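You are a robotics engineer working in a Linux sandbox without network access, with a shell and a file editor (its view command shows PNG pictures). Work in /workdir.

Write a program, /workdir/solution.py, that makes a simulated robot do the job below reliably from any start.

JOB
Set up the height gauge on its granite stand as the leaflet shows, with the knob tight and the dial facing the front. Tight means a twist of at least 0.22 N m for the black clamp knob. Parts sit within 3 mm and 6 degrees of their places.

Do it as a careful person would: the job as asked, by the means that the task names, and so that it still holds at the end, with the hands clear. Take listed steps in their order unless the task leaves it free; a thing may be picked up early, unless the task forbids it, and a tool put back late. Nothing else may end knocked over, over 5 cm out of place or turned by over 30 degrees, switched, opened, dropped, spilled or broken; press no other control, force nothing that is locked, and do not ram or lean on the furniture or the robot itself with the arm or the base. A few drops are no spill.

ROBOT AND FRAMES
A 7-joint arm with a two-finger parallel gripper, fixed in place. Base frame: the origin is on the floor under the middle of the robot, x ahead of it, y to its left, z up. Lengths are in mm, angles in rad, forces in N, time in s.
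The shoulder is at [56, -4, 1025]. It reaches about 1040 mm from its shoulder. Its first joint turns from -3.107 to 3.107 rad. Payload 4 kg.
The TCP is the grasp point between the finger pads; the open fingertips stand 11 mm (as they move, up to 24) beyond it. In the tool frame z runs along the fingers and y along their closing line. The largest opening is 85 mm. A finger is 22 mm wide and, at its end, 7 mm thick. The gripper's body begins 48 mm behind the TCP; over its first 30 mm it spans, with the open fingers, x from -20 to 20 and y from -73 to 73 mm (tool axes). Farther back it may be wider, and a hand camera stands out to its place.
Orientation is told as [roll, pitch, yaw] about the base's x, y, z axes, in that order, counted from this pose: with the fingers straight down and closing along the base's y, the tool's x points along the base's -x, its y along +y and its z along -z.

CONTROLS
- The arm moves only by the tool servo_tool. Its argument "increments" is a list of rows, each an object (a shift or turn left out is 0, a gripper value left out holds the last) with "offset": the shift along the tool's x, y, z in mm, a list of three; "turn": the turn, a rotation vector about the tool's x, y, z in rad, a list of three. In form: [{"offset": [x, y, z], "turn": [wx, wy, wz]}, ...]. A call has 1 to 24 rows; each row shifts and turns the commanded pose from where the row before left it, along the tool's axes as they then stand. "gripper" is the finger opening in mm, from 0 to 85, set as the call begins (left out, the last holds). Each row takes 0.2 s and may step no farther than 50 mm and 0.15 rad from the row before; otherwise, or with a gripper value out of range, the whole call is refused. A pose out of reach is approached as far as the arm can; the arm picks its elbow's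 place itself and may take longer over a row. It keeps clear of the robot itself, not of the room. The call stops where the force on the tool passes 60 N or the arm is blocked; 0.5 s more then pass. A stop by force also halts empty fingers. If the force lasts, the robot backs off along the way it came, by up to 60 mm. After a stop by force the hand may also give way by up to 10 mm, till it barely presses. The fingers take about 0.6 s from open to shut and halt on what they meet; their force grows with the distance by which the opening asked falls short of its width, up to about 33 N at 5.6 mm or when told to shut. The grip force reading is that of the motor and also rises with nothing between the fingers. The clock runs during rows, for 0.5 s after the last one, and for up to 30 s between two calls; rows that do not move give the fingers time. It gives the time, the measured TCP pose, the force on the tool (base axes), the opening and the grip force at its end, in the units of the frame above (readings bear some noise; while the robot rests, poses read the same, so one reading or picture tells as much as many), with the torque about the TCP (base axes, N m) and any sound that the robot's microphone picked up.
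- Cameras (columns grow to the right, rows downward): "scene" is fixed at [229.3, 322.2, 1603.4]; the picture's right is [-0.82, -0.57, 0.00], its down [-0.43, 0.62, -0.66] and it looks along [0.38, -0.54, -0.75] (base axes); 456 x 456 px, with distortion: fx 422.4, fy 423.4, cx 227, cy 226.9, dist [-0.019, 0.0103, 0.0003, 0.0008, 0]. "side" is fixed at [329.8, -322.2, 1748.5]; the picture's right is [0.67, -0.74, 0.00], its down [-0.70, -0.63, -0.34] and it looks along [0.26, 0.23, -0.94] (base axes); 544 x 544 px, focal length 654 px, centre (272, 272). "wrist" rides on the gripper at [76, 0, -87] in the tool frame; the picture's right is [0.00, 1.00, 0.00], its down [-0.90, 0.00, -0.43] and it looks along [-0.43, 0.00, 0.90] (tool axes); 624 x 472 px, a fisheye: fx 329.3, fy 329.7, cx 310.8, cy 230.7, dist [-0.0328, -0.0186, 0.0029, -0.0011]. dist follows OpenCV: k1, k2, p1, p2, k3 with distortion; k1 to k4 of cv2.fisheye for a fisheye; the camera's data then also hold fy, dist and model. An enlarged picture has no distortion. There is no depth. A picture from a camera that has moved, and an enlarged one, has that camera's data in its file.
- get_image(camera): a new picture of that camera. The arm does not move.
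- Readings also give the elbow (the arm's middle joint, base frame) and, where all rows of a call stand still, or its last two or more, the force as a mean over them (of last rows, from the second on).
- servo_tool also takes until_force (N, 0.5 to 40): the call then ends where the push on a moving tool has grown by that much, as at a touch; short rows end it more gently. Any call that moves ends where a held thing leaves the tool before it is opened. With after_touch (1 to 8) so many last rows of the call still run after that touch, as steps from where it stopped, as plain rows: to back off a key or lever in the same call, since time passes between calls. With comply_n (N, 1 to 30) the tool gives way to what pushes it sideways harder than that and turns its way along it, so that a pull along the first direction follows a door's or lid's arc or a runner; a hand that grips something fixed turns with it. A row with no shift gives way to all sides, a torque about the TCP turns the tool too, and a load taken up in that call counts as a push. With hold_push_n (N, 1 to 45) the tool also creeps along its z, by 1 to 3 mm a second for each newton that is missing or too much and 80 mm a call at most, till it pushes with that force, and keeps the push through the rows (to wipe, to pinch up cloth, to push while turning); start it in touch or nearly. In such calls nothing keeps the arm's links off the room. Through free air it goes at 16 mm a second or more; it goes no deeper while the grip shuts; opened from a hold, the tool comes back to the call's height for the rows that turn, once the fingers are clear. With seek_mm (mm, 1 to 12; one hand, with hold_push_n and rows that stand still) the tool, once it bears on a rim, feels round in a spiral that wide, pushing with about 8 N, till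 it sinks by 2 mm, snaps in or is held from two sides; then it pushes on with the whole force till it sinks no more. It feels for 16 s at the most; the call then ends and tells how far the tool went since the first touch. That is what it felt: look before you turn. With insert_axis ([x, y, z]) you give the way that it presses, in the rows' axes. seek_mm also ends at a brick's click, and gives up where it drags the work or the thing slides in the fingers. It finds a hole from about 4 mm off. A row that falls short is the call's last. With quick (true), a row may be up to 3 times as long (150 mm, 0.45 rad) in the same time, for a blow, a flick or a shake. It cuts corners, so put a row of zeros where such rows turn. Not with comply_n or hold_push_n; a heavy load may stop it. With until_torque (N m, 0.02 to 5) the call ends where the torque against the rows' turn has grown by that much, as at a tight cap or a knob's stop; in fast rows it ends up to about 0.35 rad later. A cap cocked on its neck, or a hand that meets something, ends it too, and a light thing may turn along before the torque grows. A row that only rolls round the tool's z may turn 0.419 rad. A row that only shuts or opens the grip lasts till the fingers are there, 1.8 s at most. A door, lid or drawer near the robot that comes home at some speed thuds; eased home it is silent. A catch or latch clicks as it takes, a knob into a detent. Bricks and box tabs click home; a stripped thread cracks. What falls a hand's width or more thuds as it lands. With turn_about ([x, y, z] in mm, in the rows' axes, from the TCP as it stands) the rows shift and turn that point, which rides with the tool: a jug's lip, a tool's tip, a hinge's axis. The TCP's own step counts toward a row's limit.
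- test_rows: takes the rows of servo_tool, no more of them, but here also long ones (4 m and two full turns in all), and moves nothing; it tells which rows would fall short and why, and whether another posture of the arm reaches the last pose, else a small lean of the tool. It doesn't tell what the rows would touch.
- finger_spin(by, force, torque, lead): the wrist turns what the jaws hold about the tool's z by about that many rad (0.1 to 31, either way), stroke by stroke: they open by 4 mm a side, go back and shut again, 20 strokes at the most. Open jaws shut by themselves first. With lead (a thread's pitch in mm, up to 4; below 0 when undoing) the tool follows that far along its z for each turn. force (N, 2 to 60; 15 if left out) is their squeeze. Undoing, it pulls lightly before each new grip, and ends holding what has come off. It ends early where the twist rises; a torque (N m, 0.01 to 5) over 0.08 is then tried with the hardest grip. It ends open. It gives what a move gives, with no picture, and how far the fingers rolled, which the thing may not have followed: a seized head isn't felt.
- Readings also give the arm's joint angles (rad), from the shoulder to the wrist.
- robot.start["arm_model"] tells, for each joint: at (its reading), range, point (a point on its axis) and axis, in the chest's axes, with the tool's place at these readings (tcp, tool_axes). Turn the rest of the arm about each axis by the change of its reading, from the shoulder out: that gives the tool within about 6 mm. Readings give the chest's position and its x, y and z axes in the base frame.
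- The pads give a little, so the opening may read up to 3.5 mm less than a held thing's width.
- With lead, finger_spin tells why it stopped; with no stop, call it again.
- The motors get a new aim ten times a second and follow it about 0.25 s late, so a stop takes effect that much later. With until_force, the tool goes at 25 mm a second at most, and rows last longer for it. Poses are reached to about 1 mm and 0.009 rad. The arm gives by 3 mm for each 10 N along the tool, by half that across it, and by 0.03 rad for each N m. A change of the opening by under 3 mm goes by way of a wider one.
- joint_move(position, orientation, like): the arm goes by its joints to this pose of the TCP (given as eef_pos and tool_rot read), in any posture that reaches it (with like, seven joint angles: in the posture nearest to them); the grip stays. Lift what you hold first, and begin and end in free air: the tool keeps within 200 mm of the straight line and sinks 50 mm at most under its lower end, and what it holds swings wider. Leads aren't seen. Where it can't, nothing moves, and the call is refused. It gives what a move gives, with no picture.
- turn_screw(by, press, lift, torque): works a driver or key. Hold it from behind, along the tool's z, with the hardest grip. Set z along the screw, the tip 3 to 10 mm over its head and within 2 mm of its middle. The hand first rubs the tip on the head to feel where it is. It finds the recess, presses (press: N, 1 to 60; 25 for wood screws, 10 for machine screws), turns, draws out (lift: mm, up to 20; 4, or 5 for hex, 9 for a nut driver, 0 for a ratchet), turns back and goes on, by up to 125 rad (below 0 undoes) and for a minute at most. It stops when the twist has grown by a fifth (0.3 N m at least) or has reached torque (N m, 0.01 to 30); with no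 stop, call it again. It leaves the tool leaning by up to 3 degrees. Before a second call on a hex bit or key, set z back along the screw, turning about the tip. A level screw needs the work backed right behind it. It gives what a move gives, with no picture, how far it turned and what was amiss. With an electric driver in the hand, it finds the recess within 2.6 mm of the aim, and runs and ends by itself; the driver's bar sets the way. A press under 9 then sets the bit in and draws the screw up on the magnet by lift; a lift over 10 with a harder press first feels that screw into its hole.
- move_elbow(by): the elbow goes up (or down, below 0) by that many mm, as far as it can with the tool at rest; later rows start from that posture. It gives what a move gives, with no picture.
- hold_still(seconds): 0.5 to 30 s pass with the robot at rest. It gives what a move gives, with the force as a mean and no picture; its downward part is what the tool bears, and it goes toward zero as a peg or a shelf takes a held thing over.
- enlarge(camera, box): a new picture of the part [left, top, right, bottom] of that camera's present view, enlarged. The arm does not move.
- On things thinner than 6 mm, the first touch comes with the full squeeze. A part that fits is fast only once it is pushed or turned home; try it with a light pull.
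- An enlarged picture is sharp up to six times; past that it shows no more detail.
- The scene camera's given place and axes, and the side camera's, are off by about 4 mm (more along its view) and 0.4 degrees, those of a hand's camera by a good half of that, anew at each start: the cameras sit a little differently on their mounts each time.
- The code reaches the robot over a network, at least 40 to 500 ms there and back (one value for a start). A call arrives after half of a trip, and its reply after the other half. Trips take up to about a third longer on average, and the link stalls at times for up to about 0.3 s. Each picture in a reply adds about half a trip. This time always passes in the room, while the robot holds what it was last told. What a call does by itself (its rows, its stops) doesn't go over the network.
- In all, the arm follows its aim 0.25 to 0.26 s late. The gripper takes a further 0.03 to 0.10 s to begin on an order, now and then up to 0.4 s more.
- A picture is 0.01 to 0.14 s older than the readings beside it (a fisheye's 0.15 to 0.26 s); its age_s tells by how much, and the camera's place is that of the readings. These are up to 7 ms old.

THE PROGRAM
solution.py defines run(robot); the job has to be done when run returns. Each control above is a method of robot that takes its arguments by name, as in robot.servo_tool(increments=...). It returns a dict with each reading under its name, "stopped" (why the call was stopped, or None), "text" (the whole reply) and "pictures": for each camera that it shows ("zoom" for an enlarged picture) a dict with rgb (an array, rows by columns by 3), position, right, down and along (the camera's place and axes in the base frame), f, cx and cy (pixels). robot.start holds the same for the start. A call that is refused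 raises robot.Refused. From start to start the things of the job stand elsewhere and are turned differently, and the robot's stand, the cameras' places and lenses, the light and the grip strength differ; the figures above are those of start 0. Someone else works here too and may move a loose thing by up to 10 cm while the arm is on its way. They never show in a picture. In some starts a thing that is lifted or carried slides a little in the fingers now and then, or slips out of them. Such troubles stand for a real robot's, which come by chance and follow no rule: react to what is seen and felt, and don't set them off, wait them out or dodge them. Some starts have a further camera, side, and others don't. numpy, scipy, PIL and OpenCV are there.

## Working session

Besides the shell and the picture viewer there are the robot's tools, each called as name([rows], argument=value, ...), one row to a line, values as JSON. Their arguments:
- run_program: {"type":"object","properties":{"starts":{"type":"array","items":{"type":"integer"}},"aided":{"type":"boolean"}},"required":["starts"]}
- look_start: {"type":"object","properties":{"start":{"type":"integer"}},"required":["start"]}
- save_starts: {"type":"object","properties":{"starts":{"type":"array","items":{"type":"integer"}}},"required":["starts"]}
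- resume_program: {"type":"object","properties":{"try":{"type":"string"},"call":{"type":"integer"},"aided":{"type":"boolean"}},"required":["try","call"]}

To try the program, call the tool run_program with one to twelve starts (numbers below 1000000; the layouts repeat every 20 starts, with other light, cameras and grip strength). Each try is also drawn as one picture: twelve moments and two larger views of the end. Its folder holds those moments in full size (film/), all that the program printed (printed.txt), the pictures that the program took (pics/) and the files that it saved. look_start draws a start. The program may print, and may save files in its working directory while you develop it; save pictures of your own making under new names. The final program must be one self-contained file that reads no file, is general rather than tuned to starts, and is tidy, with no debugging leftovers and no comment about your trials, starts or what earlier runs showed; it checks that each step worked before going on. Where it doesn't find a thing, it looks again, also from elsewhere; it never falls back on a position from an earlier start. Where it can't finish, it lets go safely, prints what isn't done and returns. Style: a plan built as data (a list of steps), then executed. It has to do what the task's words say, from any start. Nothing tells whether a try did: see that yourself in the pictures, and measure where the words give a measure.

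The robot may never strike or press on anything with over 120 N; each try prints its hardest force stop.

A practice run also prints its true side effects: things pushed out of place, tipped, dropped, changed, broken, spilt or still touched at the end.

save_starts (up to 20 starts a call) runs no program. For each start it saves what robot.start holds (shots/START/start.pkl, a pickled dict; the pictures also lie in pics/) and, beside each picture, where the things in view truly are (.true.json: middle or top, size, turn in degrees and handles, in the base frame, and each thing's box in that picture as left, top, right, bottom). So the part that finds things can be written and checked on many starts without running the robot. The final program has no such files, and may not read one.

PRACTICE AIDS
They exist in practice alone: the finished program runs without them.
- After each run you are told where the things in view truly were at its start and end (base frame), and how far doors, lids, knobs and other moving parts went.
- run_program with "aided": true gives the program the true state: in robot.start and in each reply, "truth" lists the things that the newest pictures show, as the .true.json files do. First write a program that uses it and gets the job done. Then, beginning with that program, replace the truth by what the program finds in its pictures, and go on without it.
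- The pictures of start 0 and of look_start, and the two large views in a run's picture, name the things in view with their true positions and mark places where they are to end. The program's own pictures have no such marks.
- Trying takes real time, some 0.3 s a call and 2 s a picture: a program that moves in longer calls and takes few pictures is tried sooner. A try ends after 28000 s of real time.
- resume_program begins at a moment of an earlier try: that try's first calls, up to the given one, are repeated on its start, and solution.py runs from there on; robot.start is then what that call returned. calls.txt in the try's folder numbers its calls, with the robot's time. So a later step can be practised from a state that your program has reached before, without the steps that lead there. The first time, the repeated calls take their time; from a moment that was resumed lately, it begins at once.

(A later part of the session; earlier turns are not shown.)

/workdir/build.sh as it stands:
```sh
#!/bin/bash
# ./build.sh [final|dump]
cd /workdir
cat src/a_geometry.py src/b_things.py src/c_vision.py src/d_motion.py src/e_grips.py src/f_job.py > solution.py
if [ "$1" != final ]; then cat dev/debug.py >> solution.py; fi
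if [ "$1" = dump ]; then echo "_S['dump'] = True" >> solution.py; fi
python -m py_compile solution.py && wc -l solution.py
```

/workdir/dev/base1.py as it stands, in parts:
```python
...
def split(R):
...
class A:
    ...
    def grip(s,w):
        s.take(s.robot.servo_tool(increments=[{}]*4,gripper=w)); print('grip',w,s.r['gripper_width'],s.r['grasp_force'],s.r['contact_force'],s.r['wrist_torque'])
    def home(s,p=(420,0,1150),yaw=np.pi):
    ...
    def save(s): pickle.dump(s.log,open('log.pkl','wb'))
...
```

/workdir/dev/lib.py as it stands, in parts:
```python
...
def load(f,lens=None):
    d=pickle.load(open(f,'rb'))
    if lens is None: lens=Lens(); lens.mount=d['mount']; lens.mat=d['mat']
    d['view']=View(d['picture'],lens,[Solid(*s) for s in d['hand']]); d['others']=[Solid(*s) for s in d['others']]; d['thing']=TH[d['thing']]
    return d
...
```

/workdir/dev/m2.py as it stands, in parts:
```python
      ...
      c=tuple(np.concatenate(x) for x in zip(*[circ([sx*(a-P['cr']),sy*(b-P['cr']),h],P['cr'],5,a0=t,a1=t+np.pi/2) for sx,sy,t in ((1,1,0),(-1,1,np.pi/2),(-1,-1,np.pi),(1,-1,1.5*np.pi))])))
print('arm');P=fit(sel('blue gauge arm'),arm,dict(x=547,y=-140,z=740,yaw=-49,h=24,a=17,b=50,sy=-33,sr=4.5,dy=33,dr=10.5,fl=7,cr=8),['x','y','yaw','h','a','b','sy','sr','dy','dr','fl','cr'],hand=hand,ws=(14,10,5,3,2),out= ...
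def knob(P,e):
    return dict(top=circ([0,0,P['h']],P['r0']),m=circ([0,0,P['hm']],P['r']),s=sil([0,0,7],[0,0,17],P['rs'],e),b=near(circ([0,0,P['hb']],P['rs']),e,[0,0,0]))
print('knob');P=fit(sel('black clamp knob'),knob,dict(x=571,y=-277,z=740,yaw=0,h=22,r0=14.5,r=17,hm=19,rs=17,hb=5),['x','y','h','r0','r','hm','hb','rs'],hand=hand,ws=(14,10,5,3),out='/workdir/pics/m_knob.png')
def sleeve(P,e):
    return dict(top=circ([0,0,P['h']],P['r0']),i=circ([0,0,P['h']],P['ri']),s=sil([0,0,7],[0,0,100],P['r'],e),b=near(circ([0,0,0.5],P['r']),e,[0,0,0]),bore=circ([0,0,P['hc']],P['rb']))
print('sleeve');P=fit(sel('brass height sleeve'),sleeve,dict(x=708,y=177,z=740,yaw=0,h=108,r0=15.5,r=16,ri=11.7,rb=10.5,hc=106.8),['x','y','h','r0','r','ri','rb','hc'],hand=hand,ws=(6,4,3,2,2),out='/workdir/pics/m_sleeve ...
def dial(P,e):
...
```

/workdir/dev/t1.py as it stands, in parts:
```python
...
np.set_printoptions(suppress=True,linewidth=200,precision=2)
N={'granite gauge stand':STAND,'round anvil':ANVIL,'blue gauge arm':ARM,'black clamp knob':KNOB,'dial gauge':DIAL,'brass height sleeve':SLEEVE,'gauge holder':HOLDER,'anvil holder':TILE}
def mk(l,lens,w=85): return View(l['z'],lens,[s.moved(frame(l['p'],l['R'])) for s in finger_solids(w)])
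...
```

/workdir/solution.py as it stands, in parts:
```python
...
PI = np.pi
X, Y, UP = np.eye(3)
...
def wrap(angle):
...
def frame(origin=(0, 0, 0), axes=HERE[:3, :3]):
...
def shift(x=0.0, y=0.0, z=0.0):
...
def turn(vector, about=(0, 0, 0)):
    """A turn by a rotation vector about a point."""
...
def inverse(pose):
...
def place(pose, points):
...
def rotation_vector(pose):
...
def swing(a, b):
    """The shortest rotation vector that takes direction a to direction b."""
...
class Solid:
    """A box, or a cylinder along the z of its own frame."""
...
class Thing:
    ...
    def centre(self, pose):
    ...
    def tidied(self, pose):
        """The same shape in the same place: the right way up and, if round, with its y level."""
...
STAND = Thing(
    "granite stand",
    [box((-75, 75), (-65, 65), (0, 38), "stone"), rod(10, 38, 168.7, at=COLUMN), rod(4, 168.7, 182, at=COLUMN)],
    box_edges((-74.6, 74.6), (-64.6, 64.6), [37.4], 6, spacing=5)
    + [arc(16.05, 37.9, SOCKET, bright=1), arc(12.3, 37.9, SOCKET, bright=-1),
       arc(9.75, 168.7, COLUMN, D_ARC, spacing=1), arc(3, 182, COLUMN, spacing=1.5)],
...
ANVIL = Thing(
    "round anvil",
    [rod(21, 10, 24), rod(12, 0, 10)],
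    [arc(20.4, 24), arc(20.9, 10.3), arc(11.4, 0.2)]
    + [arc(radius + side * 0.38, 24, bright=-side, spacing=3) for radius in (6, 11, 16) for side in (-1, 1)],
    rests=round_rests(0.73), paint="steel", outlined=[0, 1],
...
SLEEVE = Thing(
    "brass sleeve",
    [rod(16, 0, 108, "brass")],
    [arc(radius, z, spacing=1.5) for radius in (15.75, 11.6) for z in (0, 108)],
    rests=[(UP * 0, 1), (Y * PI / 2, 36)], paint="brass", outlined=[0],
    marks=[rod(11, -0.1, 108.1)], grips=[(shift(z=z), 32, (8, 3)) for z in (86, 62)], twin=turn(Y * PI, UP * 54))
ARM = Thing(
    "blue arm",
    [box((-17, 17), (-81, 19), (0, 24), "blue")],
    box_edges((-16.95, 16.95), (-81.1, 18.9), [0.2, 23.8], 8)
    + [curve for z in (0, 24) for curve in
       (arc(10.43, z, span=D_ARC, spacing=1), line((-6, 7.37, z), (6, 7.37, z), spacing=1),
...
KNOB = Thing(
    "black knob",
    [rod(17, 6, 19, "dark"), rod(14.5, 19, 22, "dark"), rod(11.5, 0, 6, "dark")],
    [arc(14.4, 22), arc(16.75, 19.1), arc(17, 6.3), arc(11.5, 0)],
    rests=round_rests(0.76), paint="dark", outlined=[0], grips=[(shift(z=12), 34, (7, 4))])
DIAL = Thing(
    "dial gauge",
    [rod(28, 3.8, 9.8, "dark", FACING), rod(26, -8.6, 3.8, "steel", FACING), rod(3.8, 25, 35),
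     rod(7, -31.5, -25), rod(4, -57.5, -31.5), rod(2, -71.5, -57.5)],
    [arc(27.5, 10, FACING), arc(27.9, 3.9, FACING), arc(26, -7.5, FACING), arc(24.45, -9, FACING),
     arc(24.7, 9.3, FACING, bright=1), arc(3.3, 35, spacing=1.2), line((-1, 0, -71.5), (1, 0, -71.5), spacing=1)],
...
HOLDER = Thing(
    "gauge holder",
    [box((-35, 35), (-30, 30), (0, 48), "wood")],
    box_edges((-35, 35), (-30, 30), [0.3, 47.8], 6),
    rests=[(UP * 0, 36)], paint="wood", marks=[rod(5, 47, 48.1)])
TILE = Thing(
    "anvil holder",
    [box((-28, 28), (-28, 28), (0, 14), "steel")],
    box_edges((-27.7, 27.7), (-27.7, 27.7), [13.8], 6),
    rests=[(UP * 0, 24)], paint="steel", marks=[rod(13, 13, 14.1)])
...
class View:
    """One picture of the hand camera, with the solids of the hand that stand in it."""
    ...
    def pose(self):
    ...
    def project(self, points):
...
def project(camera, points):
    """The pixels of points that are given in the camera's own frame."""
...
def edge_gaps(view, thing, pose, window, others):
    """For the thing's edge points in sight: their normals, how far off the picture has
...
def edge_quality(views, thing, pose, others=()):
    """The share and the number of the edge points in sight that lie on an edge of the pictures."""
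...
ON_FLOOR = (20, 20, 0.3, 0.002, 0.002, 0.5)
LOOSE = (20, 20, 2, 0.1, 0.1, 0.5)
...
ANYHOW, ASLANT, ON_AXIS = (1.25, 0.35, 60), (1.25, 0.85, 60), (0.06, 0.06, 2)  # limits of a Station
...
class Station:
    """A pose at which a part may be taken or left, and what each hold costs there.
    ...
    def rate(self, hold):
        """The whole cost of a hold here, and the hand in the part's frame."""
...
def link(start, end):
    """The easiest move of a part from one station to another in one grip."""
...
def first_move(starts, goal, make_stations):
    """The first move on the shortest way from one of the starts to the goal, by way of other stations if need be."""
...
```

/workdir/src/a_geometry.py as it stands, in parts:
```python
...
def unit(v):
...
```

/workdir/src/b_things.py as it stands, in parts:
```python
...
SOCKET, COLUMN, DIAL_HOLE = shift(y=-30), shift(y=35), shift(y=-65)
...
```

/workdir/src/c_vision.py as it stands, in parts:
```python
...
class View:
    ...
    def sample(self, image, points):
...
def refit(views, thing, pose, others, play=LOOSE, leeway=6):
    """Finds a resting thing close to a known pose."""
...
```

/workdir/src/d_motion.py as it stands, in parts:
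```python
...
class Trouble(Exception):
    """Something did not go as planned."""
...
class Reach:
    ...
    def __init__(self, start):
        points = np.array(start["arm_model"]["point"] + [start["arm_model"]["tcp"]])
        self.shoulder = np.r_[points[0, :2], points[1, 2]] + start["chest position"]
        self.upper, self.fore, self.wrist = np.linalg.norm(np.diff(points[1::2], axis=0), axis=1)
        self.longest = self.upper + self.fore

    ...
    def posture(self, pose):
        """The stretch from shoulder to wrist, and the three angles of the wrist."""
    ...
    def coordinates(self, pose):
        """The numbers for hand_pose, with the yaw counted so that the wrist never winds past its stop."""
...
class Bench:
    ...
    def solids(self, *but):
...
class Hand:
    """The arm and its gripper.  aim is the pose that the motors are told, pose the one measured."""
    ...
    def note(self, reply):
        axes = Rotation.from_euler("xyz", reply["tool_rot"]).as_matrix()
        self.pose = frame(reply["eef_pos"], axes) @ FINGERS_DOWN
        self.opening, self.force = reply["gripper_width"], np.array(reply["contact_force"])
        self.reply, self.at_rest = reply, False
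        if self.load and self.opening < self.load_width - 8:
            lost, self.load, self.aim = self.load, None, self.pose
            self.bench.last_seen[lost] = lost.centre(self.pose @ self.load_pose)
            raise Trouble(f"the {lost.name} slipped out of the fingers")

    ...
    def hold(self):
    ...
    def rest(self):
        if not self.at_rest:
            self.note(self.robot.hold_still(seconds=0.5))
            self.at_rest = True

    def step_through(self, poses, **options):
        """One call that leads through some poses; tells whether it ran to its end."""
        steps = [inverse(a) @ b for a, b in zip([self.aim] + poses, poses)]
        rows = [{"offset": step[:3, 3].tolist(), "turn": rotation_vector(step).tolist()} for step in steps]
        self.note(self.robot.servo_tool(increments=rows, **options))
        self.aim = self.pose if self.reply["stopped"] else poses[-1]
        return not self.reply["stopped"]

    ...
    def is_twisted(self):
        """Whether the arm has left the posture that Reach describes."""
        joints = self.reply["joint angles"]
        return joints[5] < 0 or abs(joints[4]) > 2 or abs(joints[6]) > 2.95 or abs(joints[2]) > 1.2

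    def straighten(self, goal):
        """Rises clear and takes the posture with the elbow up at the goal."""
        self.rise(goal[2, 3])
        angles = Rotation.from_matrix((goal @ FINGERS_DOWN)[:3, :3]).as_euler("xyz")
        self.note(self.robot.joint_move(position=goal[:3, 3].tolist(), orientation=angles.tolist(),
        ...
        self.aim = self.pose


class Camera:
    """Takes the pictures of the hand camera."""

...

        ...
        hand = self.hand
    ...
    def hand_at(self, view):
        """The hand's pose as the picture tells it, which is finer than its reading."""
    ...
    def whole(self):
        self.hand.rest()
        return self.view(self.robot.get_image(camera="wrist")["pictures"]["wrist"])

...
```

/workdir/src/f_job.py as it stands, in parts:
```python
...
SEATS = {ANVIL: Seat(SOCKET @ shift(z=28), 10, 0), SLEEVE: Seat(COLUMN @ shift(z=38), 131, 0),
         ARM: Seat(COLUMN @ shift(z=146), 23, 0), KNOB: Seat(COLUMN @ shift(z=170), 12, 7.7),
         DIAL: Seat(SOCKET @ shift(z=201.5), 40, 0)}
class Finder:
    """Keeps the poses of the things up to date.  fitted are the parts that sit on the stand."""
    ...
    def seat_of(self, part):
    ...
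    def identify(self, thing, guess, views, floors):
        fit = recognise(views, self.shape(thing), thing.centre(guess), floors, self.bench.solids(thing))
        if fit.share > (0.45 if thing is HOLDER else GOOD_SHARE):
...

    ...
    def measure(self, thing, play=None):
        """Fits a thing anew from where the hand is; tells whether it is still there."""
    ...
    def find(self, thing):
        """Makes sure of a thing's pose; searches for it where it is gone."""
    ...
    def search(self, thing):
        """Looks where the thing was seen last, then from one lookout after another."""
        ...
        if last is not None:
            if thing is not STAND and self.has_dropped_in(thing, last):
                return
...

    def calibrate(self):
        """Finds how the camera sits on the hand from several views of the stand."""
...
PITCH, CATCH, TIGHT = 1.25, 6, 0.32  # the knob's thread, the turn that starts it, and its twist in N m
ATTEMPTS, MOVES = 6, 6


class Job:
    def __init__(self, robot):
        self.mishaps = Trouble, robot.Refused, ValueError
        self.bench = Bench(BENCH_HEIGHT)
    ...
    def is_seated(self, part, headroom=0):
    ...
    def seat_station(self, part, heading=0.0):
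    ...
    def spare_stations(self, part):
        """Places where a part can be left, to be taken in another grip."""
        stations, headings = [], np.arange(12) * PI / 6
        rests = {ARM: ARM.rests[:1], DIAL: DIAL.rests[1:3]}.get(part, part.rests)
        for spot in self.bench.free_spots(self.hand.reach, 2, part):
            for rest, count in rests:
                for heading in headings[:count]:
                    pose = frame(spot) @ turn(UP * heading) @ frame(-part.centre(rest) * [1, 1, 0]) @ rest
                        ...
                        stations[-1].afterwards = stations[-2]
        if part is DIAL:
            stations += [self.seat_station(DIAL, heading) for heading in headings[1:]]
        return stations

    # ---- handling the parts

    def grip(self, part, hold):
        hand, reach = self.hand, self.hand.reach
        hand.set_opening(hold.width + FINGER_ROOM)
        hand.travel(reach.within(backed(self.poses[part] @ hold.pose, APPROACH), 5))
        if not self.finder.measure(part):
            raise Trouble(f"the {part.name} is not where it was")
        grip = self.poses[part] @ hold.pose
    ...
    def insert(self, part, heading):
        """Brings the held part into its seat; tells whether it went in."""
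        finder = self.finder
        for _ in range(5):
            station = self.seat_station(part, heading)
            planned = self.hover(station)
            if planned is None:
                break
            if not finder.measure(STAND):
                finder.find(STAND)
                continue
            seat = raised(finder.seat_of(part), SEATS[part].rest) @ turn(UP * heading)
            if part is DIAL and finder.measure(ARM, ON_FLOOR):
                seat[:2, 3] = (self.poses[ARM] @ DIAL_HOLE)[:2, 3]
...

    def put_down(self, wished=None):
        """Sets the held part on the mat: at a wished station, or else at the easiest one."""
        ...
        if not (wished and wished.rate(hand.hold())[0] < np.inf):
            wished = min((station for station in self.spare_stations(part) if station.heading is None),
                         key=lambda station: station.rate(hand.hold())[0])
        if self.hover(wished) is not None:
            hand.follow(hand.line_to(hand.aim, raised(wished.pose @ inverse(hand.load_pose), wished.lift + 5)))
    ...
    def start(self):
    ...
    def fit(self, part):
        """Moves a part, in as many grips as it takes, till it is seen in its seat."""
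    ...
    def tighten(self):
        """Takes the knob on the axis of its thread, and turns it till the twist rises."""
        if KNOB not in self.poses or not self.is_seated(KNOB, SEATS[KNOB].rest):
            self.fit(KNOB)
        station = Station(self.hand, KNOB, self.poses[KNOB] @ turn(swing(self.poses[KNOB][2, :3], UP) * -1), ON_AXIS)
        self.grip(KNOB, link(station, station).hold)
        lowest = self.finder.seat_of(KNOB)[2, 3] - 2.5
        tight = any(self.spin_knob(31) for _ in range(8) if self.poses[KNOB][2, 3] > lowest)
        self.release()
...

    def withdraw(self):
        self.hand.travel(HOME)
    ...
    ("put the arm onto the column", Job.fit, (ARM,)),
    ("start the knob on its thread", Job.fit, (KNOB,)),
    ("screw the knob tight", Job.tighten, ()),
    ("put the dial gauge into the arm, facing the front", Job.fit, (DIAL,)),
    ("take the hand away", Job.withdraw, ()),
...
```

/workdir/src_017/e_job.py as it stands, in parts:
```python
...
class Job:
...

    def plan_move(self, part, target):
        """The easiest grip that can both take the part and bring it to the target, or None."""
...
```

```bash
cd /workdir && python - <<'EOF'
def sub(path, old, new, count=1):
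    s = open(path).read()
    assert old in s, (path, old)
    open(path, 'w').write(s.replace(old, new, count))
J='src/f_job.py'
sub('src/d_motion.py', 'if self.load and self.opening < self.load_width - 8:', 'if self.load and self.opening < 4:')
sub(J, '''        if part is DIAL:
            stations += [self.seat_station(DIAL, heading) for heading in headings[1:]]
        return stations
''', '''        return stations

    def plan_move(self, part):
        def other_stations():
            headings = HEADINGS[1:] if part is DIAL else []
            return self.spare_stations(part) + [self.seat_station(part, heading) for heading in headings]

        starts = [Station(self.hand, part, part.tidied(self.poses[part]) @ twin) for twin in part.twins]
        return first_move(starts, self.seat_station(part), other_stations)
''')
sub(J, '''        stations, headings = [], np.arange(12) * PI / 6
        rests = {ARM: ARM.rests[:1], DIAL: DIAL.rests[1:3]}.get(part, part.rests)
''', '''        stations, rests = [], {ARM: ARM.rests[:1], DIAL: DIAL.rests[1:3]}.get(part, part.rests)
''')
sub(J, 'for heading in headings[:count]:', 'for heading in HEADINGS[:count]:')
sub(J, 'ATTEMPTS, MOVES = 6, 6\n', 'HEADINGS = np.arange(12) * PI / 6\nATTEMPTS, MOVES = 6, 6\n')
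sub(J, '''            wished = min((station for station in self.spare_stations(part) if station.heading is None),
                         key=lambda station: station.rate(hand.hold())[0])
''', '''            wished = min(self.spare_stations(part), key=lambda station: station.rate(hand.hold())[0])
''')
sub(J, '''    def grip(self, part, hold):''', '''    def grip(self, part, hold, play=LOOSE):''')
sub(J, '''        if not self.finder.measure(part):
            raise Trouble(f"the {part.name} is not where it was")''', '''        if not self.finder.measure(part, play):
            raise Trouble(f"the {part.name} is not where it was")''')
sub(J, '''        finder = self.finder
        for _ in range(MOVES):
            finder.find(part)
            if self.is_seated(part, SEATS[part].rest):
                finder.fitted += [part] * (part is not KNOB)
                return
            starts = [Station(self.hand, part, part.tidied(self.poses[part]) @ twin) for twin in part.twins]
            move = first_move(starts, self.seat_station(part), lambda: self.spare_stations(part))
''', '''        finder = self.finder
        for _ in range(MOVES):
            if STAND not in self.poses:
                finder.search(STAND)
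            finder.find(part)
            if self.is_seated(part, SEATS[part].rest):
                if part is not KNOB:
                    finder.fitted.append(part)
                return
            move = self.plan_move(part)
''')
sub(J, '''        if KNOB not in self.poses or not self.is_seated(KNOB, SEATS[KNOB].rest):
            self.fit(KNOB)
        station = Station(self.hand, KNOB, self.poses[KNOB] @ turn(swing(self.poses[KNOB][2, :3], UP) * -1), ON_AXIS)
        self.grip(KNOB, link(station, station).hold)
''', '''        self.fit(KNOB)
        self.poses[KNOB] = frame(self.poses[KNOB][:3, 3])
        station = Station(self.hand, KNOB, self.poses[KNOB], ON_AXIS)
        self.grip(KNOB, first_move([station], station, list).hold, ON_FLOOR)
''')
sub(J, '''    ("start the knob on its thread", Job.fit, (KNOB,)),
    ("screw the knob tight", Job.tighten, ()),
''', '''    ("screw the knob on tight", Job.tighten, ()),
''')
sub(J, '''"""Takes the knob on the axis of its thread, and turns it till the twist rises."""''', '''"""Starts the knob on its thread, takes it anew on the axis, and turns it till the twist rises."""''')
sub(J, 'Trouble, robot.Refused, ValueError', 'Trouble, robot.Refused, ValueError, LookupError')
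EOF
cat > dev/debug.py <<'EOF'


# ======== DEBUG WRAPPER (not part of the final program)
import time as _time, pickle as _pickle, traceback as _tb
from PIL import Image as _Image
np.set_printoptions(suppress=True, linewidth=200, precision=2)
_log = open('log.txt', 'w'); _S = dict(T={}, clock=0, n=0, pics=0, job=None, faults=[])
_N = {STAND:'granite gauge stand',ANVIL:'round anvil',ARM:'blue gauge arm',KNOB:'black clamp knob',DIAL:'dial gauge',SLEEVE:'brass height sleeve',HOLDER:'gauge holder',TILE:'anvil holder'}
_NN = {k.name: v for k, v in _N.items()}
def _L(*a): _print('%3d %6.1f' % (_S['n'], _S['clock']), *a, file=_log, flush=True)
_print = print
def print(*a, **k):
    _print(*a, **k); _L('PRINT', *a)
def _desc(th, pose):
    if pose is None: return 'None'
    s = '%s yaw %.1f tilt %.1f' % (th.centre(pose), np.degrees(np.arctan2(pose[1,0], pose[0,0])), np.degrees(np.arccos(np.clip(pose[2,2], -1, 1))))
    t = _S['T'].get(_NN[th.name])
    if t: s += ' | true %s %s %s' % (t['centre'], t['yaw'], t['tilt'])
    return s
class _Robot:
    def __init__(s, r): s._r = r; s.start = r.start; s.Refused = r.Refused; s._take(r.start)
    def _take(s, r):
        if r.get('truth'): _S['T'].update({t['name']: t for t in r['truth']})
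        _S['clock'] = r.get('clock', _S['clock'])
    def __getattr__(s, name):
        f = getattr(s._r, name)
        def g(**k):
            r = f(**k); _S['n'] += 1; s._take(r)
            if name not in ('enlarge', 'get_image', 'hold_still') and 'eef_pos' in r:
                kk = {a: (len(b) if a == 'increments' else b) for a, b in k.items()}
                _L('   .', name[:6], *kk.items(), 'p', r['eef_pos'], 'F', r['contact_force'], 'T', r['wrist_torque'], 'w', r['gripper_width'], 'STOP' if r['stopped'] else '')
                x = {a: b for a, b in r.items() if a not in ('pictures','truth','text','eef_pos','tool_rot','contact_force','wrist_torque','joint angles','elbow','chest position','chest axes','clock','stopped','gripper_width','grasp_force','mean force') and not a.startswith(('joints allow', 'stopped in'))}
                if x or (r['stopped'] and 'as was asked' not in r['stopped']): _L('   TEXT', x, (r['stopped'] or '')[:90])
            return r
        return g
def _draw(views, thing, pose, others, tag):
    ims = []
    for view in views:
        im = np.array(view.picture['rgb']).copy()
        if pose is not None:
            pts, n, g, seen = edge_gaps(view, thing, pose, 1.2, others)
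            for p, ok in zip(view.project(pts), seen & (np.abs(g) < .45)): cv2.circle(im, (int(p[0]*16), int(p[1]*16)), 18, (0,255,0) if ok else (255,0,0), -1, cv2.LINE_AA, 4)
        ims.append(cv2.resize(im, (600, 600), interpolation=cv2.INTER_AREA))
    im = np.hstack(ims); name = 'f%03d_%s_%s' % (_S['n'], thing.name.split()[-1], tag)
    cv2.putText(im, name, (5, 20), 0, .7, (255, 255, 0), 2)
    _Image.fromarray(im).save(name + '.jpg', quality=85)
    if _S.get('dump') or tag == 'exa':
        S = lambda ss: [(s.pose, s.half, s.is_round) for s in ss]
        _pickle.dump(dict(pictures=[v.picture for v in views], mount=views[0].lens.mount, mat=views[0].lens.mat, hands=[S(v.hand) for v in views], others=S(others), pose=pose, thing=thing.name, handpose=_S['job'].hand.pose, T=dict(_S['T']), args=_S.get('args')), open(name + '.pkl', 'wb'))
_recognise = recognise
def recognise(views, thing, spot, floors, others):
    t = _time.process_time(); fit = _recognise(views, thing, spot, floors, others); _S['args'] = spot, floors
    _L('recognise', thing.name, len(views), 'share %.2f merit %.2f' % (fit.share, fit.merit), _desc(thing, fit.pose), 'cpu %.1f' % (_time.process_time() - t)); _draw(views, thing, fit.pose, others, 'rec' if len(views) < 2 else 'exa')
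    return fit
def _wrap(cls, name, after=None):
    f = getattr(cls, name)
    def g(self, *a, **k):
        t = _time.process_time()
        _L('>>', name, *[x.name if isinstance(x, Thing) else x for x in a if isinstance(x, (Thing, int, float))])
        try: r = f(self, *a, **k)
        except Exception as e:
            if not getattr(e, '_seen', 0): _L('!!', name, repr(e) if isinstance(e, Trouble) else 'Error ' + _tb.format_exc()[-900:]); e._seen = 1
            raise
        if after: _L('<<', name, after(self, a, r), 'cpu %.1f' % (_time.process_time() - t))
        return r
    g.__name__ = name
    setattr(cls, name, g)
def _six(p): return '%s %s' % (p[:3, 3], np.degrees(rotation_vector(p)))
_measure = Finder.measure
def _dmeasure(self, thing, *a, **k):
    ok = _measure(self, thing, *a, **k); pose = self.poses[thing]; others = self.bench.solids(thing)
    _L('fit' if ok else 'FIT FAILED', thing.name, '%.2f n %d' % edge_quality([self.view], thing, pose, others), _desc(thing, pose)); _draw([self.view], thing, pose, others, 'fit')
    return ok
Finder.measure = _dmeasure
_close = Camera.close_up
def _dclose(self, *a, **k): _S['view'] = _close(self, *a, **k); return _S['view']
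Camera.close_up = _dclose
_ml = Finder.measure_load
def _measure_load(self):
    h = self.hand; b = h.load_pose; _ml(self); v = _S['view']; pose = self.camera.hand_at(v) @ h.load_pose
    _L('load' if h.load_pose is not b else 'LOAD FIT FAILED', '%.2f n %d' % edge_quality([v], h.load, pose), 'change', place(h.load_pose, h.load.middle) - place(b, h.load.middle), np.degrees(rotation_vector(h.load_pose @ inverse(b))), _desc(h.load, pose)); _draw([v], h.load, pose, (), 'load')
Finder.measure_load = _measure_load
_wrap(Finder, 'calibrate', lambda s, a, r: 'mount %s bench %.2f %s' % (_six(s.camera.lens.mount), s.bench.height, _desc(STAND, s.poses[STAND])))
_wrap(Job, 'plan_move', lambda s, a, r: 'cost %.2f w %d pick %s %s to %s %s' % (r.cost, r.hold.width, s.hand.reach.coordinates(r.start.pose @ r.hold.pose), np.array(s.hand.reach.posture(r.start.pose @ r.hold.pose)), r.end.heading, _desc(a[0], r.end.pose).split('|')[0]))
_settle = Hand.settle
def _dsettle(self, goal, *a, **k):
    n = _S['n']; pt = a[0] if a else UP * 0; e0 = place(self.pose, pt) - place(goal, pt); r = _settle(self, goal, *a, **k)
    _L('settled in', _S['n'] - n, 'from', e0, 'to', place(self.pose, pt) - place(goal, pt), np.degrees(rotation_vector(self.pose @ inverse(goal))), 'aim off', self.aim[:3, 3] - self.pose[:3, 3])
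    return r
Hand.settle = _dsettle
for _n in ('grip', 'pick', 'insert', 'release', 'tighten', 'put_down', 'recover', 'let_go', 'hover', 'lift', 'fit', 'start', 'withdraw'): _wrap(Job, _n)
_wrap(Job, 'lower', lambda s, a, r: r)
for _n in ('search', 'find', 'examine', 'has_dropped_in', 'survey'): _wrap(Finder, _n)
_wrap(Hand, 'straighten'); _wrap(Hand, 'feel')
PLAN = [(a, getattr(Job, b.__name__), *c) for a, b, *c in PLAN]
_init = Job.__init__
def _dinit(self, robot): _S['job'] = self; _init(self, robot)
Job.__init__ = _dinit
_run = run
def run(robot):
    try: _run(_Robot(robot))
    except Exception:
        _L(_tb.format_exc()); _print(_tb.format_exc()[-600:])
    j = _S['job']; T = _S['T']
    if T.get(_N[STAND]):
        st = frame(T[_N[STAND]]['centre']) @ turn(UP * np.radians(T[_N[STAND]]['yaw'])) @ shift(z=-91); out = []
        for th in SEATS:
            t = T.get(_N[th])
            if t: out.append('%s %s t%d%s' % (th.name.split()[-1][:5], np.round(place(inverse(st), np.array(t['centre'])) - th.centre(SEATS[th].pose)).astype(int).tolist(), t['tilt'], '' if th.is_round else ' y%d' % np.degrees(wrap(np.radians(t['yaw'] - T[_N[STAND]]['yaw'])))))
        _L('TRUE', *out)
    for th in (ANVIL, SLEEVE, ARM, KNOB, DIAL):
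        try: _L('END', th.name, _six(inverse(j.finder.seat_of(th)) @ j.poses[th]))
        except KeyError: pass
    _L('cpu', _time.process_time())
EOF
cat > dev/sum.sh <<'EOF'
#!/bin/bash
# sum.sh NNN : one summary per start
for d in /workdir/runs/$1_start*; do echo "== $(basename $d) $(tail -1 $d/log.txt | tr -s ' ')"; grep -a "PRINT\|TRUE\|Error\|FAILED\|>> feel\|>> put_down\|lower False" $d/log.txt | grep -av "TEXT\|is set up" | tr -s ' ' | cut -c1-${W:-150}; done
EOF
python - <<'EOF'
s=open('/workdir/dev/lib.py').read()
s=s.replace("""    d['view']=View(d['picture'],lens,[Solid(*s) for s in d['hand']]);""","""    if 'pictures' not in d: d['pictures'],d['hands']=[d['picture']],[d['hand']]
    d['views']=[View(p,lens,[Solid(*s) for s in h]) for p,h in zip(d['pictures'],d['hands'])]; d['view']=d['views'][0];""")
open('/workdir/dev/lib.py','w').write(s)
EOF
./build.sh dump; cat dev/lg.sh; python -m pyflakes solution.py 2>&1 | head; ls runs | tr '\n' ' '
```

```text
1752 solution.py
#!/bin/bash
# lg.sh rundir [from-pattern]
sed -e "s/('increments', \([0-9]*\))/n\1/; s/servo_ //; s/  */ /g; s/, /,/g" $1/log.txt | awk -v a=${2:-0} -v b=${3:-9999} '$1>=a && $1<=b' | cut -c1-${W:-200}
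python3.13: No module named pyflakes
002_start16 003_start0 004_start1 005_start14 006_start5 007_start20 007_start21 007_start22 007_start23 007_start24 007_start25 007_start26 007_start27 007_start28 007_start29 007_start32 008_start25 009_start25 010_start25 011_start25 012_start25 013_start21 013_start27 014_start21 014_start27 015_start21 015_start27 016_start21 017_start40 017_start42 017_start43 017_start44 017_start45 
```

```bash
cd /workdir && ls runs/016_start21/*.pkl | xargs -n1 basename | tr '\n' ' '; cat > dev/t10.py <<'EOF'
exec(open('/workdir/dev/lib.py').read())
def oriented(views, thing, pose, others=()):
    hits=[]
    for view in views:
        pts,n,g,seen=edge_gaps(view,thing,pose,1.2,others)
        if not len(pts): continue
        at=pts+n*g[:,None]
        across=unit(view.project(at+n*.1)-view.project(at))
        c,s=np.moveaxis(view.sample(view.edge_field,at[None])[0],-1,0)
        al=-(c*(across[:,0]**2-across[:,1]**2)+s*2*across.prod(-1))/np.maximum(np.hypot(c,s),1e-6)
        hits.append(seen&(np.abs(g)<.45)&(al>0.6))
    hits=np.concatenate(hits); return hits.sum()/max(len(hits),30*len(views))
fs=sorted(glob.glob('/workdir/runs/016_start21/f*.pkl'))
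for f in fs:
    d=load(f)
    if d['pose'] is None: continue
    v=d['views']; th=d['thing']
    print(f.split('/')[-1][:-4], '%.2f %.2f'%(edge_quality(v,th,d['pose'],d['others'])[0], oriented(v,th,d['pose'],d['others'])), end='')
    if th is STAND and int(f.split('/')[-1][1:4])<62:
        st=d['pose']; oth=STAND.at(st)
        for p,pose in ((ANVIL,st@SEATS[ANVIL].pose),(KNOB,st@shift(45,0,38)),(KNOB,st@shift(-45,-30,38)),(KNOB,st@SOCKET@shift(z=38)),(KNOB,st@SEATS[KNOB].pose@shift(z=7.7)),(SLEEVE,st@SEATS[SLEEVE].pose),(ARM,st@SEATS[ARM].pose)):
            fit=refit(v,p,pose,oth); print(' | %s %.2f %.2f'%(p.name[-5:],fit.share,oriented(v,p,fit.pose,oth)),end='')
    print()
EOF
python dev/t10.py
```

```text
f007_stand_rec.pkl f008_holder_rec.pkl f009_holder_rec.pkl f010_arm_rec.pkl f011_sleeve_rec.pkl f012_anvil_rec.pkl f013_knob_rec.pkl f014_gauge_rec.pkl f023_stand_fit.pkl f026_stand_fit.pkl f029_stand_fit.pkl f032_stand_fit.pkl f035_stand_fit.pkl f039_anvil_fit.pkl f043_anvil_fit.pkl f049_anvil_fit.pkl f054_anvil_fit.pkl f055_stand_fit.pkl f069_anvil_fit.pkl f074_sleeve_fit.pkl f078_sleeve_fit.pkl f086_sleeve_fit.pkl f091_sleeve_fit.pkl f092_stand_fit.pkl f100_sleeve_fit.pkl f103_arm_fit.pkl f107_arm_fit.pkl f114_arm_fit.pkl f119_arm_fit.pkl f120_stand_fit.pkl f128_arm_fit.pkl f132_knob_fit.pkl f136_knob_fit.pkl f144_knob_fit.pkl f149_knob_fit.pkl f150_stand_fit.pkl f164_knob_fit.pkl f167_gauge_fit.pkl f171_gauge_fit.pkl f179_gauge_fit.pkl f184_gauge_fit.pkl f185_stand_fit.pkl f186_arm_fit.pkl f007_stand_rec 0.86 0.86 | anvil 0.23 0.23 |  knob 0.10 0.07 |  knob 0.06 0.04 |  knob 0.31 0.29 |  knob 0.22 0.16 | leeve 0.29 0.28 | e arm 0.21 0.18
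f008_holder_rec 0.76 0.73
f009_holder_rec 0.93 0.91
f010_arm_rec 0.97 0.97
f011_sleeve_rec 0.90 0.88
f012_anvil_rec 0.89 0.89
f013_knob_rec 0.76 0.76
f014_gauge_rec 0.73 0.70
f023_stand_fit 0.94 0.94 | anvil 0.31 0.30 |  knob 0.05 0.04 |  knob 0.03 0.02 |  knob 0.30 0.30 |  knob 0.13 0.08 | leeve 0.24 0.23 | e arm 0.16 0.14
f026_stand_fit 0.92 0.89 | anvil 0.24 0.22 |  knob 0.08 0.07 |  knob 0.06 0.03 |  knob 0.30 0.29 |  knob 0.35 0.27 | leeve 0.19 0.15 | e arm 0.29 0.25
f029_stand_fit 0.96 0.95 | anvil 0.28 0.25 |  knob 0.04 0.02 |  knob 0.10 0.07 |  knob 0.39 0.35 |  knob 0.25 0.16 | leeve 0.26 0.24 | e arm 0.24 0.24
f032_stand_fit 0.97 0.97 | anvil 0.35 0.35 |  knob 0.08 0.08 |  knob 0.05 0.04 |  knob 0.28 0.28 |  knob 0.19 0.13 | leeve 0.26 0.21 | e arm 0.35 0.34
f035_stand_fit 0.84 0.81 | anvil 0.21 0.20 |  knob 0.10 0.08 |  knob 0.10 0.09 |  knob 0.30 0.30 |  knob 0.32 0.16 | leeve 0.29 0.27 | e arm 0.19 0.14
f039_anvil_fit 0.96 0.96
f043_anvil_fit 0.88 0.88
f049_anvil_fit 0.88 0.88
f054_anvil_fit 0.95 0.94
f055_stand_fit 0.92 0.90 | anvil 0.35 0.32 |  knob 0.11 0.07 |  knob 0.14 0.14 |  knob 0.68 0.65Traceback (most recent call last):
  File "/workdir/dev/t10.py", line 22, in <module>
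    fit=refit(v,p,pose,oth); print(' | %s %.2f %.2f'%(p.name[-5:],fit.share,oriented(v,p,fit.pose,oth)),end='')
                                                                            ~~~~~~~~^^^^^^^^^^^^^^^^^^
  File "/workdir/dev/t10.py", line 12, in oriented
    hits=np.concatenate(hits); return hits.sum()/max(len(hits),30*len(views))
ValueError: need at least one array to concatenate
```

```bash
cd /workdir && cat dev/t9.py | head -50; python - <<'EOF'
import json,glob
for s in (0,12):
    T={}
    for f in glob.glob(f'/workdir/shots/{s}/pics/*.true.json'):
        d=json.load(open(f))
        for t in (d if isinstance(d,list) else d.get('things',d)): T[t['name']]=t
    for k,t in T.items(): print(s,{a:b for a,b in t.items() if a not in('box','handles')})
EOF
```

```text
from bundle import *
def A(r,n,z,at=HERE,span=(0,2*PI),bright=0): return arc(r,z,at,span,bright,spacing=max(r,6)*(span[1]-span[0])/(n+.5))
def Ln(a,b,n,at=HERE): return line(a,b,at,np.linalg.norm(np.array(b,float)-a)/(n+.5))
def rect(xs,ys,z,c,n,m): return [Ln((xs[0]+c,y,z),(xs[1]-c,y,z),n) for y in ys]+[Ln((x,ys[0]+c,z),(x,ys[1]-c,z),m) for x in xs]
def stand(P):
    S=shift(y=P['sy']);C=shift(y=P['cy'])
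    return rect((-P['x'],P['x']),(-P['y'],P['y']),P['top'],6,26,22)+[A(P['ro'],50,P['ring'],S,bright=1),A(P['ri'],40,P['ring'],S,bright=-1),A(P['rc'],44,P['col'],C,D_ARC),A(P['rs'],25,182,C),Ln((-5.5,P['flat'],P['col']),(5.5,P['flat'],P['col']),10,C)]
def arm(P):
    return rect((-P['x'],P['x']),(P['y0'],P['y1']),P['top'],8,8,30)+rect((-P['xb'],P['xb']),(P['y0b'],P['y1b']),0.2,8,8,30)+[A(P['rd'],40,P['zh'],span=D_ARC),Ln((-6,P['flat'],P['zh']),(6,P['flat'],P['zh']),12),A(P['rh'],25,P['zh'],shift(y=P['yh']))]
def knob(P): return [A(P['r1'],40,22),A(P['r2'],50,P['z2']),A(P['r3'],50,P['z3']),A(P['r4'],30,P['z4'])]
def anvil(P): return [A(P['r1'],50,P['z1']),A(P['r2'],50,P['z2']),A(P['r3'],30,P['z3'])]+[A(P['q%d'%i]+s*P['w'],20,24,bright=-s) for i in range(3) for s in(-1,1)]
def sleeve(P): return [A(P['r1'],50,108),A(P['r2'],40,P['z2']),A(P['r3'],40,P['z3'])]
def dial(P): return [A(P['r1'],70,P['y1'],FACING),A(P['r2'],70,P['y2'],FACING),A(P['r3'],70,P['y3'],FACING),A(P['r4'],70,P['y4'],FACING),A(P['r5'],70,P['y5'],FACING,bright=1),A(P['rc'],20,P['zc'])]
def holder(P): return rect((-P['x'],P['x']),(-P['y'],P['y']),P['top'],6,20,18)+rect((-P['xb'],P['xb']),(-P['yb'],P['yb']),.3,6,20,18)
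for s in (21,27):
    lens=Lens(); ims=[]
    for n,base,make,P in (('granite',STAND,stand,dict(x=74.6,y=64.6,top=37.4,ring=37.9,ro=16,ri=12.3,rc=9.75,col=168.7,rs=3,sy=-30,cy=35,flat=6.5)),
        ('blue',ARM,arm,dict(x=16.8,y0=-81,y1=18.5,top=23.8,xb=17,y0b=-81,y1b=18.5,rd=10.4,zh=24,flat=7.3,rh=4.4,yh=-65)),
        ('black',KNOB,knob,dict(r1=14.5,r2=16.9,z2=19,r3=17,z3=5.8,r4=12,z4=0)),
        ('round',ANVIL,anvil,dict(r1=20.5,z1=23.9,r2=21,z2=10.2,r3=11.4,z3=0,q0=6,q1=11,q2=16,w=.42)),
        ('brass',SLEEVE,sleeve,dict(r1=15.75,r2=11.7,z2=108,r3=15.75,z3=0)),
        ('dial',DIAL,dial,dict(r1=27.85,y1=9.4,r2=27.85,y2=3.4,r3=26,y3=-8,r4=25,y4=-9,r5=24.7,y5=8,rc=3.4,zc=35.2))):
        L=pickle.load(open(f'/workdir/runs/015_start{s}/parts_{n}.pkl','rb'))
        if n=='granite': lens.mount=L[0]['mount']; lens.mat=L[0]['mat']
        obs=[(View(d['picture'],lens,[Solid(*x) for x in d['hand']]),'s',[Solid(*x) for x in d['others']]) for d in L]
        p=L[0]['st']; p=frame(p[:3,3])@turn(UP*np.arctan2(p[1,0],p[0,0]))
        if n!='granite': p[2,3]=740+79*(n=='dial')
        p=refit(obs[0][0],base,p,obs[0][2],ON_FLOOR)[0]
        poses={'s':p}; pp=(20,20,20,1e-6,1e-6,.5) if n!='dial' else (20,20,20,.02,.02,.5)
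        sys.stdout=open('/dev/null','w'); bundle(make,P,[],(base,obs,poses),lens,mount=False,windows=(3,3,2,2,1.5),pose_play=pp); sys.stdout=sys.__stdout__
        print('==',n)
        t=bundle(make,P,P,(base,obs,poses),lens,mount=False,pose_play=pp,windows=(1.5,1.5,1,1,.7,.7,.6,.5,.5))
        print(six(poses['s']))
        ims+=[draw(v,t,poses['s'],o) for v,k,o in obs][1:5:2]
show(ims,4,420)
0 {'name': 'granite gauge stand', 'centre': [653.0, -102.0, 831.0], 'size': [150.0, 130.0, 182.0], 'yaw': 103.0, 'tilt': 0, 'foot_top_z': [740.0, 922.0]}
0 {'name': 'round anvil', 'centre': [480.0, -69.0, 752.0], 'size': [42.0, 42.0, 24.0], 'yaw': 65.0, 'tilt': 0, 'foot_top_z': [740.0, 764.0]}
0 {'name': 'brass height sleeve', 'centre': [470.0, -178.0, 794.0], 'size': [32.0, 32.0, 108.0], 'yaw': -98.0, 'tilt': 0, 'foot_top_z': [740.0, 848.0]}
0 {'name': 'blue gauge arm', 'centre': [601.0, -366.0, 752.0], 'size': [34.0, 100.0, 24.0], 'yaw': -96.0, 'tilt': 0, 'foot_top_z': [740.0, 764.0]}
0 {'name': 'dial gauge', 'centre': [717.0, -245.0, 801.0], 'size': [56.0, 19.0, 107.0], 'yaw': 177.0, 'tilt': 4, 'foot_top_z': [746.0, 856.0]}
0 {'name': 'black clamp knob', 'centre': [533.0, -234.0, 751.0], 'size': [34.0, 34.0, 22.0], 'yaw': -99.0, 'tilt': 0, 'foot_top_z': [740.0, 762.0]}
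12 {'name': 'granite gauge stand', 'centre': [501.0, -117.0, 831.0], 'size': [150.0, 130.0, 182.0], 'yaw': 158.0, 'tilt': 0, 'foot_top_z': [740.0, 922.0]}
12 {'name': 'round anvil', 'centre': [357.0, -87.0, 752.0], 'size': [42.0, 42.0, 24.0], 'yaw': -57.0, 'tilt': 0, 'foot_top_z': [740.0, 764.0]}
12 {'name': 'brass height sleeve', 'centre': [439.0, 170.0, 794.0], 'size': [32.0, 32.0, 108.0], 'yaw': -6.0, 'tilt': 0, 'foot_top_z': [740.0, 848.0]}
12 {'name': 'blue gauge arm', 'centre': [643.0, -397.0, 752.0], 'size': [34.0, 100.0, 24.0], 'yaw': -49.0, 'tilt': 0, 'foot_top_z': [740.0, 764.0]}
12 {'name': 'dial gauge', 'centre': [638.0, -195.0, 749.0], 'size': [56.0, 19.0, 107.0], 'yaw': -174.0, 'tilt': 90, 'foot_top_z': [740.0, 758.0]}
12 {'name': 'black clamp knob', 'centre': [396.0, -307.0, 751.0], 'size': [34.0, 34.0, 22.0], 'yaw': -90.0, 'tilt': 0, 'foot_top_z': [740.0, 762.0]}
12 {'name': 'anvil holder', 'centre': [420.0, 40.0, 747.0], 'size': [56.0, 56.0, 14.0], 'yaw': -90.0, 'tilt': 0, 'foot_top_z': [740.0, 754.0]}
12 {'name': 'red hose plug', 'centre': [475.0, 295.0, 748.0], 'size': [16.0, 18.0, 51.0], 'yaw': -176.0, 'tilt': 90, 'foot_top_z': [740.0, 756.0]}
12 {'name': 'green hose plug', 'centre': [425.0, 295.0, 748.0], 'size': [16.0, 18.0, 51.0], 'yaw': -176.0, 'tilt': 90, 'foot_top_z': [740.0, 756.0]}
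12 {'name': 'yellow hose plug', 'centre': [525.0, 295.0, 748.0], 'size': [16.0, 18.0, 51.0], 'yaw': -176.0, 'tilt': 90, 'foot_top_z': [740.0, 756.0]}
12 {'name': 'blue hose plug', 'centre': [375.0, 295.0, 748.0], 'size': [16.0, 18.0, 51.0], 'yaw': -176.0, 'tilt': 90, 'foot_top_z': [740.0, 756.0]}
12 {'name': 'leaflet', 'centre': [790.0, -70.0, 873.0], 'size': [420.0, 193.0, 265.0], 'yaw': -91.0, 'tilt': 0, 'foot_top_z': [740.0, 1005.0]}
```

```bash
cd /workdir && python - <<'EOF'
import json,glob
known={'granite gauge stand','round anvil','brass height sleeve','blue gauge arm','dial gauge','black clamp knob'}
for s in range(20):
    T={}
    for f in glob.glob(f'/workdir/shots/{s}/pics/*.true.json'):
        d=json.load(open(f))
        for t in (d if isinstance(d,list) else d.get('things',d)): T[t['name']]=t
    print(s, 'stand',[int(x) for x in T['granite gauge stand']['centre'][:2]], '; '.join('%s %d,%d top%d'%(k[:14],*t['centre'][:2],t['foot_top_z'][1]-740) for k,t in T.items() if k not in known and 'holder' not in k and 'leaflet' not in k), 'TILE' if 'anvil holder' in T else '')
EOF
```

```text
0 stand [653, -102]  
1 stand [550, -4] worn felt 490,-430 top25; brass hand nut 540,-580 top139; steel flange 540,-580 top120 
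2 stand [530, 30] worn felt 490,-430 top25; brass hand nut 540,-580 top139; steel flange 540,-580 top120; new felt 540,-580 top109 
3 stand [609, -166]  TILE
4 stand [658, -129] blue hose plug 525,294 top16 TILE
5 stand [627, -95]  TILE
6 stand [703, -44]  TILE
7 stand [570, -1]  TILE
8 stand [639, 22] blue hose plug 475,445 top16; green hose plu 525,445 top16; red hose plug 575,445 top16 TILE
9 stand [663, -29] worn felt 590,-480 top25 
10 stand [697, -91]  TILE
11 stand [671, -90] worn felt 590,-530 top25 TILE
12 stand [501, -117] red hose plug 475,295 top16; green hose plu 425,295 top16; yellow hose pl 525,295 top16; blue hose plug 375,295 top16 TILE
13 stand [700, -95]  
14 stand [714, -4]  
15 stand [589, 46]  TILE
16 stand [625, 17] blue hose plug 425,445 top16; green hose plu 475,445 top16; red hose plug 525,445 top16; yellow hose pl 575,445 top16 TILE
17 stand [623, 7] blue hose plug 475,395 top16; green hose plu 525,395 top16; red hose plug 575,395 top16; yellow hose pl 625,395 top16 TILE
18 stand [610, 66] blue hose plug 425,445 top16; green hose plu 475,445 top16; red hose plug 525,445 top16 TILE
19 stand [589, -99] worn felt 540,-530 top25 
```

```bash
cd /workdir && ls shots/1/pics; python dev/mont.py pics/a.png 3 520 shots/1/pics/*scene.png shots/2/pics/*scene.png shots/12/pics/*scene.png shots/9/pics/*scene.png shots/4/pics/*scene.png shots/19/pics/*scene.png; python - <<'EOF'
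import json,glob,numpy as np
known={'granite gauge stand','round anvil','brass height sleeve','blue gauge arm','dial gauge','black clamp knob'}
for s in range(20):
    T={}
    for f in glob.glob(f'/workdir/shots/{s}/pics/*.true.json'):
        d=json.load(open(f))
        for t in (d if isinstance(d,list) else d.get('things',d)): T[t['name']]=t
    o=[(int(np.hypot(*(np.array(t['centre'][:2])-T[p]['centre'][:2]))),p[-6:],k) for k,t in T.items() if k not in known and 'holder' not in k and 'leaflet' not in k for p in known if p in T]
    if o: print(s,min(o),end=' ')
EOF
```

```text
000_scene.json
000_scene.png
000_scene.true.json
000_side.json
000_side.png
000_side.true.json
000_wrist.json
000_wrist.png
000_wrist.true.json
1 (229, 'p knob', 'worn felt') 2 (268, 'p knob', 'worn felt') 4 (221, ' anvil', 'blue hose plug') 8 (261, 'sleeve', 'red hose plug') 9 (252, 'p knob', 'worn felt') 11 (231, 'p knob', 'worn felt') 12 (125, 'sleeve', 'green hose plug') 16 (118, 'sleeve', 'yellow hose plug') 17 (219, 'sleeve', 'yellow hose plug') 18 (308, 'sleeve', 'blue hose plug') 19 (245, 'p knob', 'worn felt') 
```

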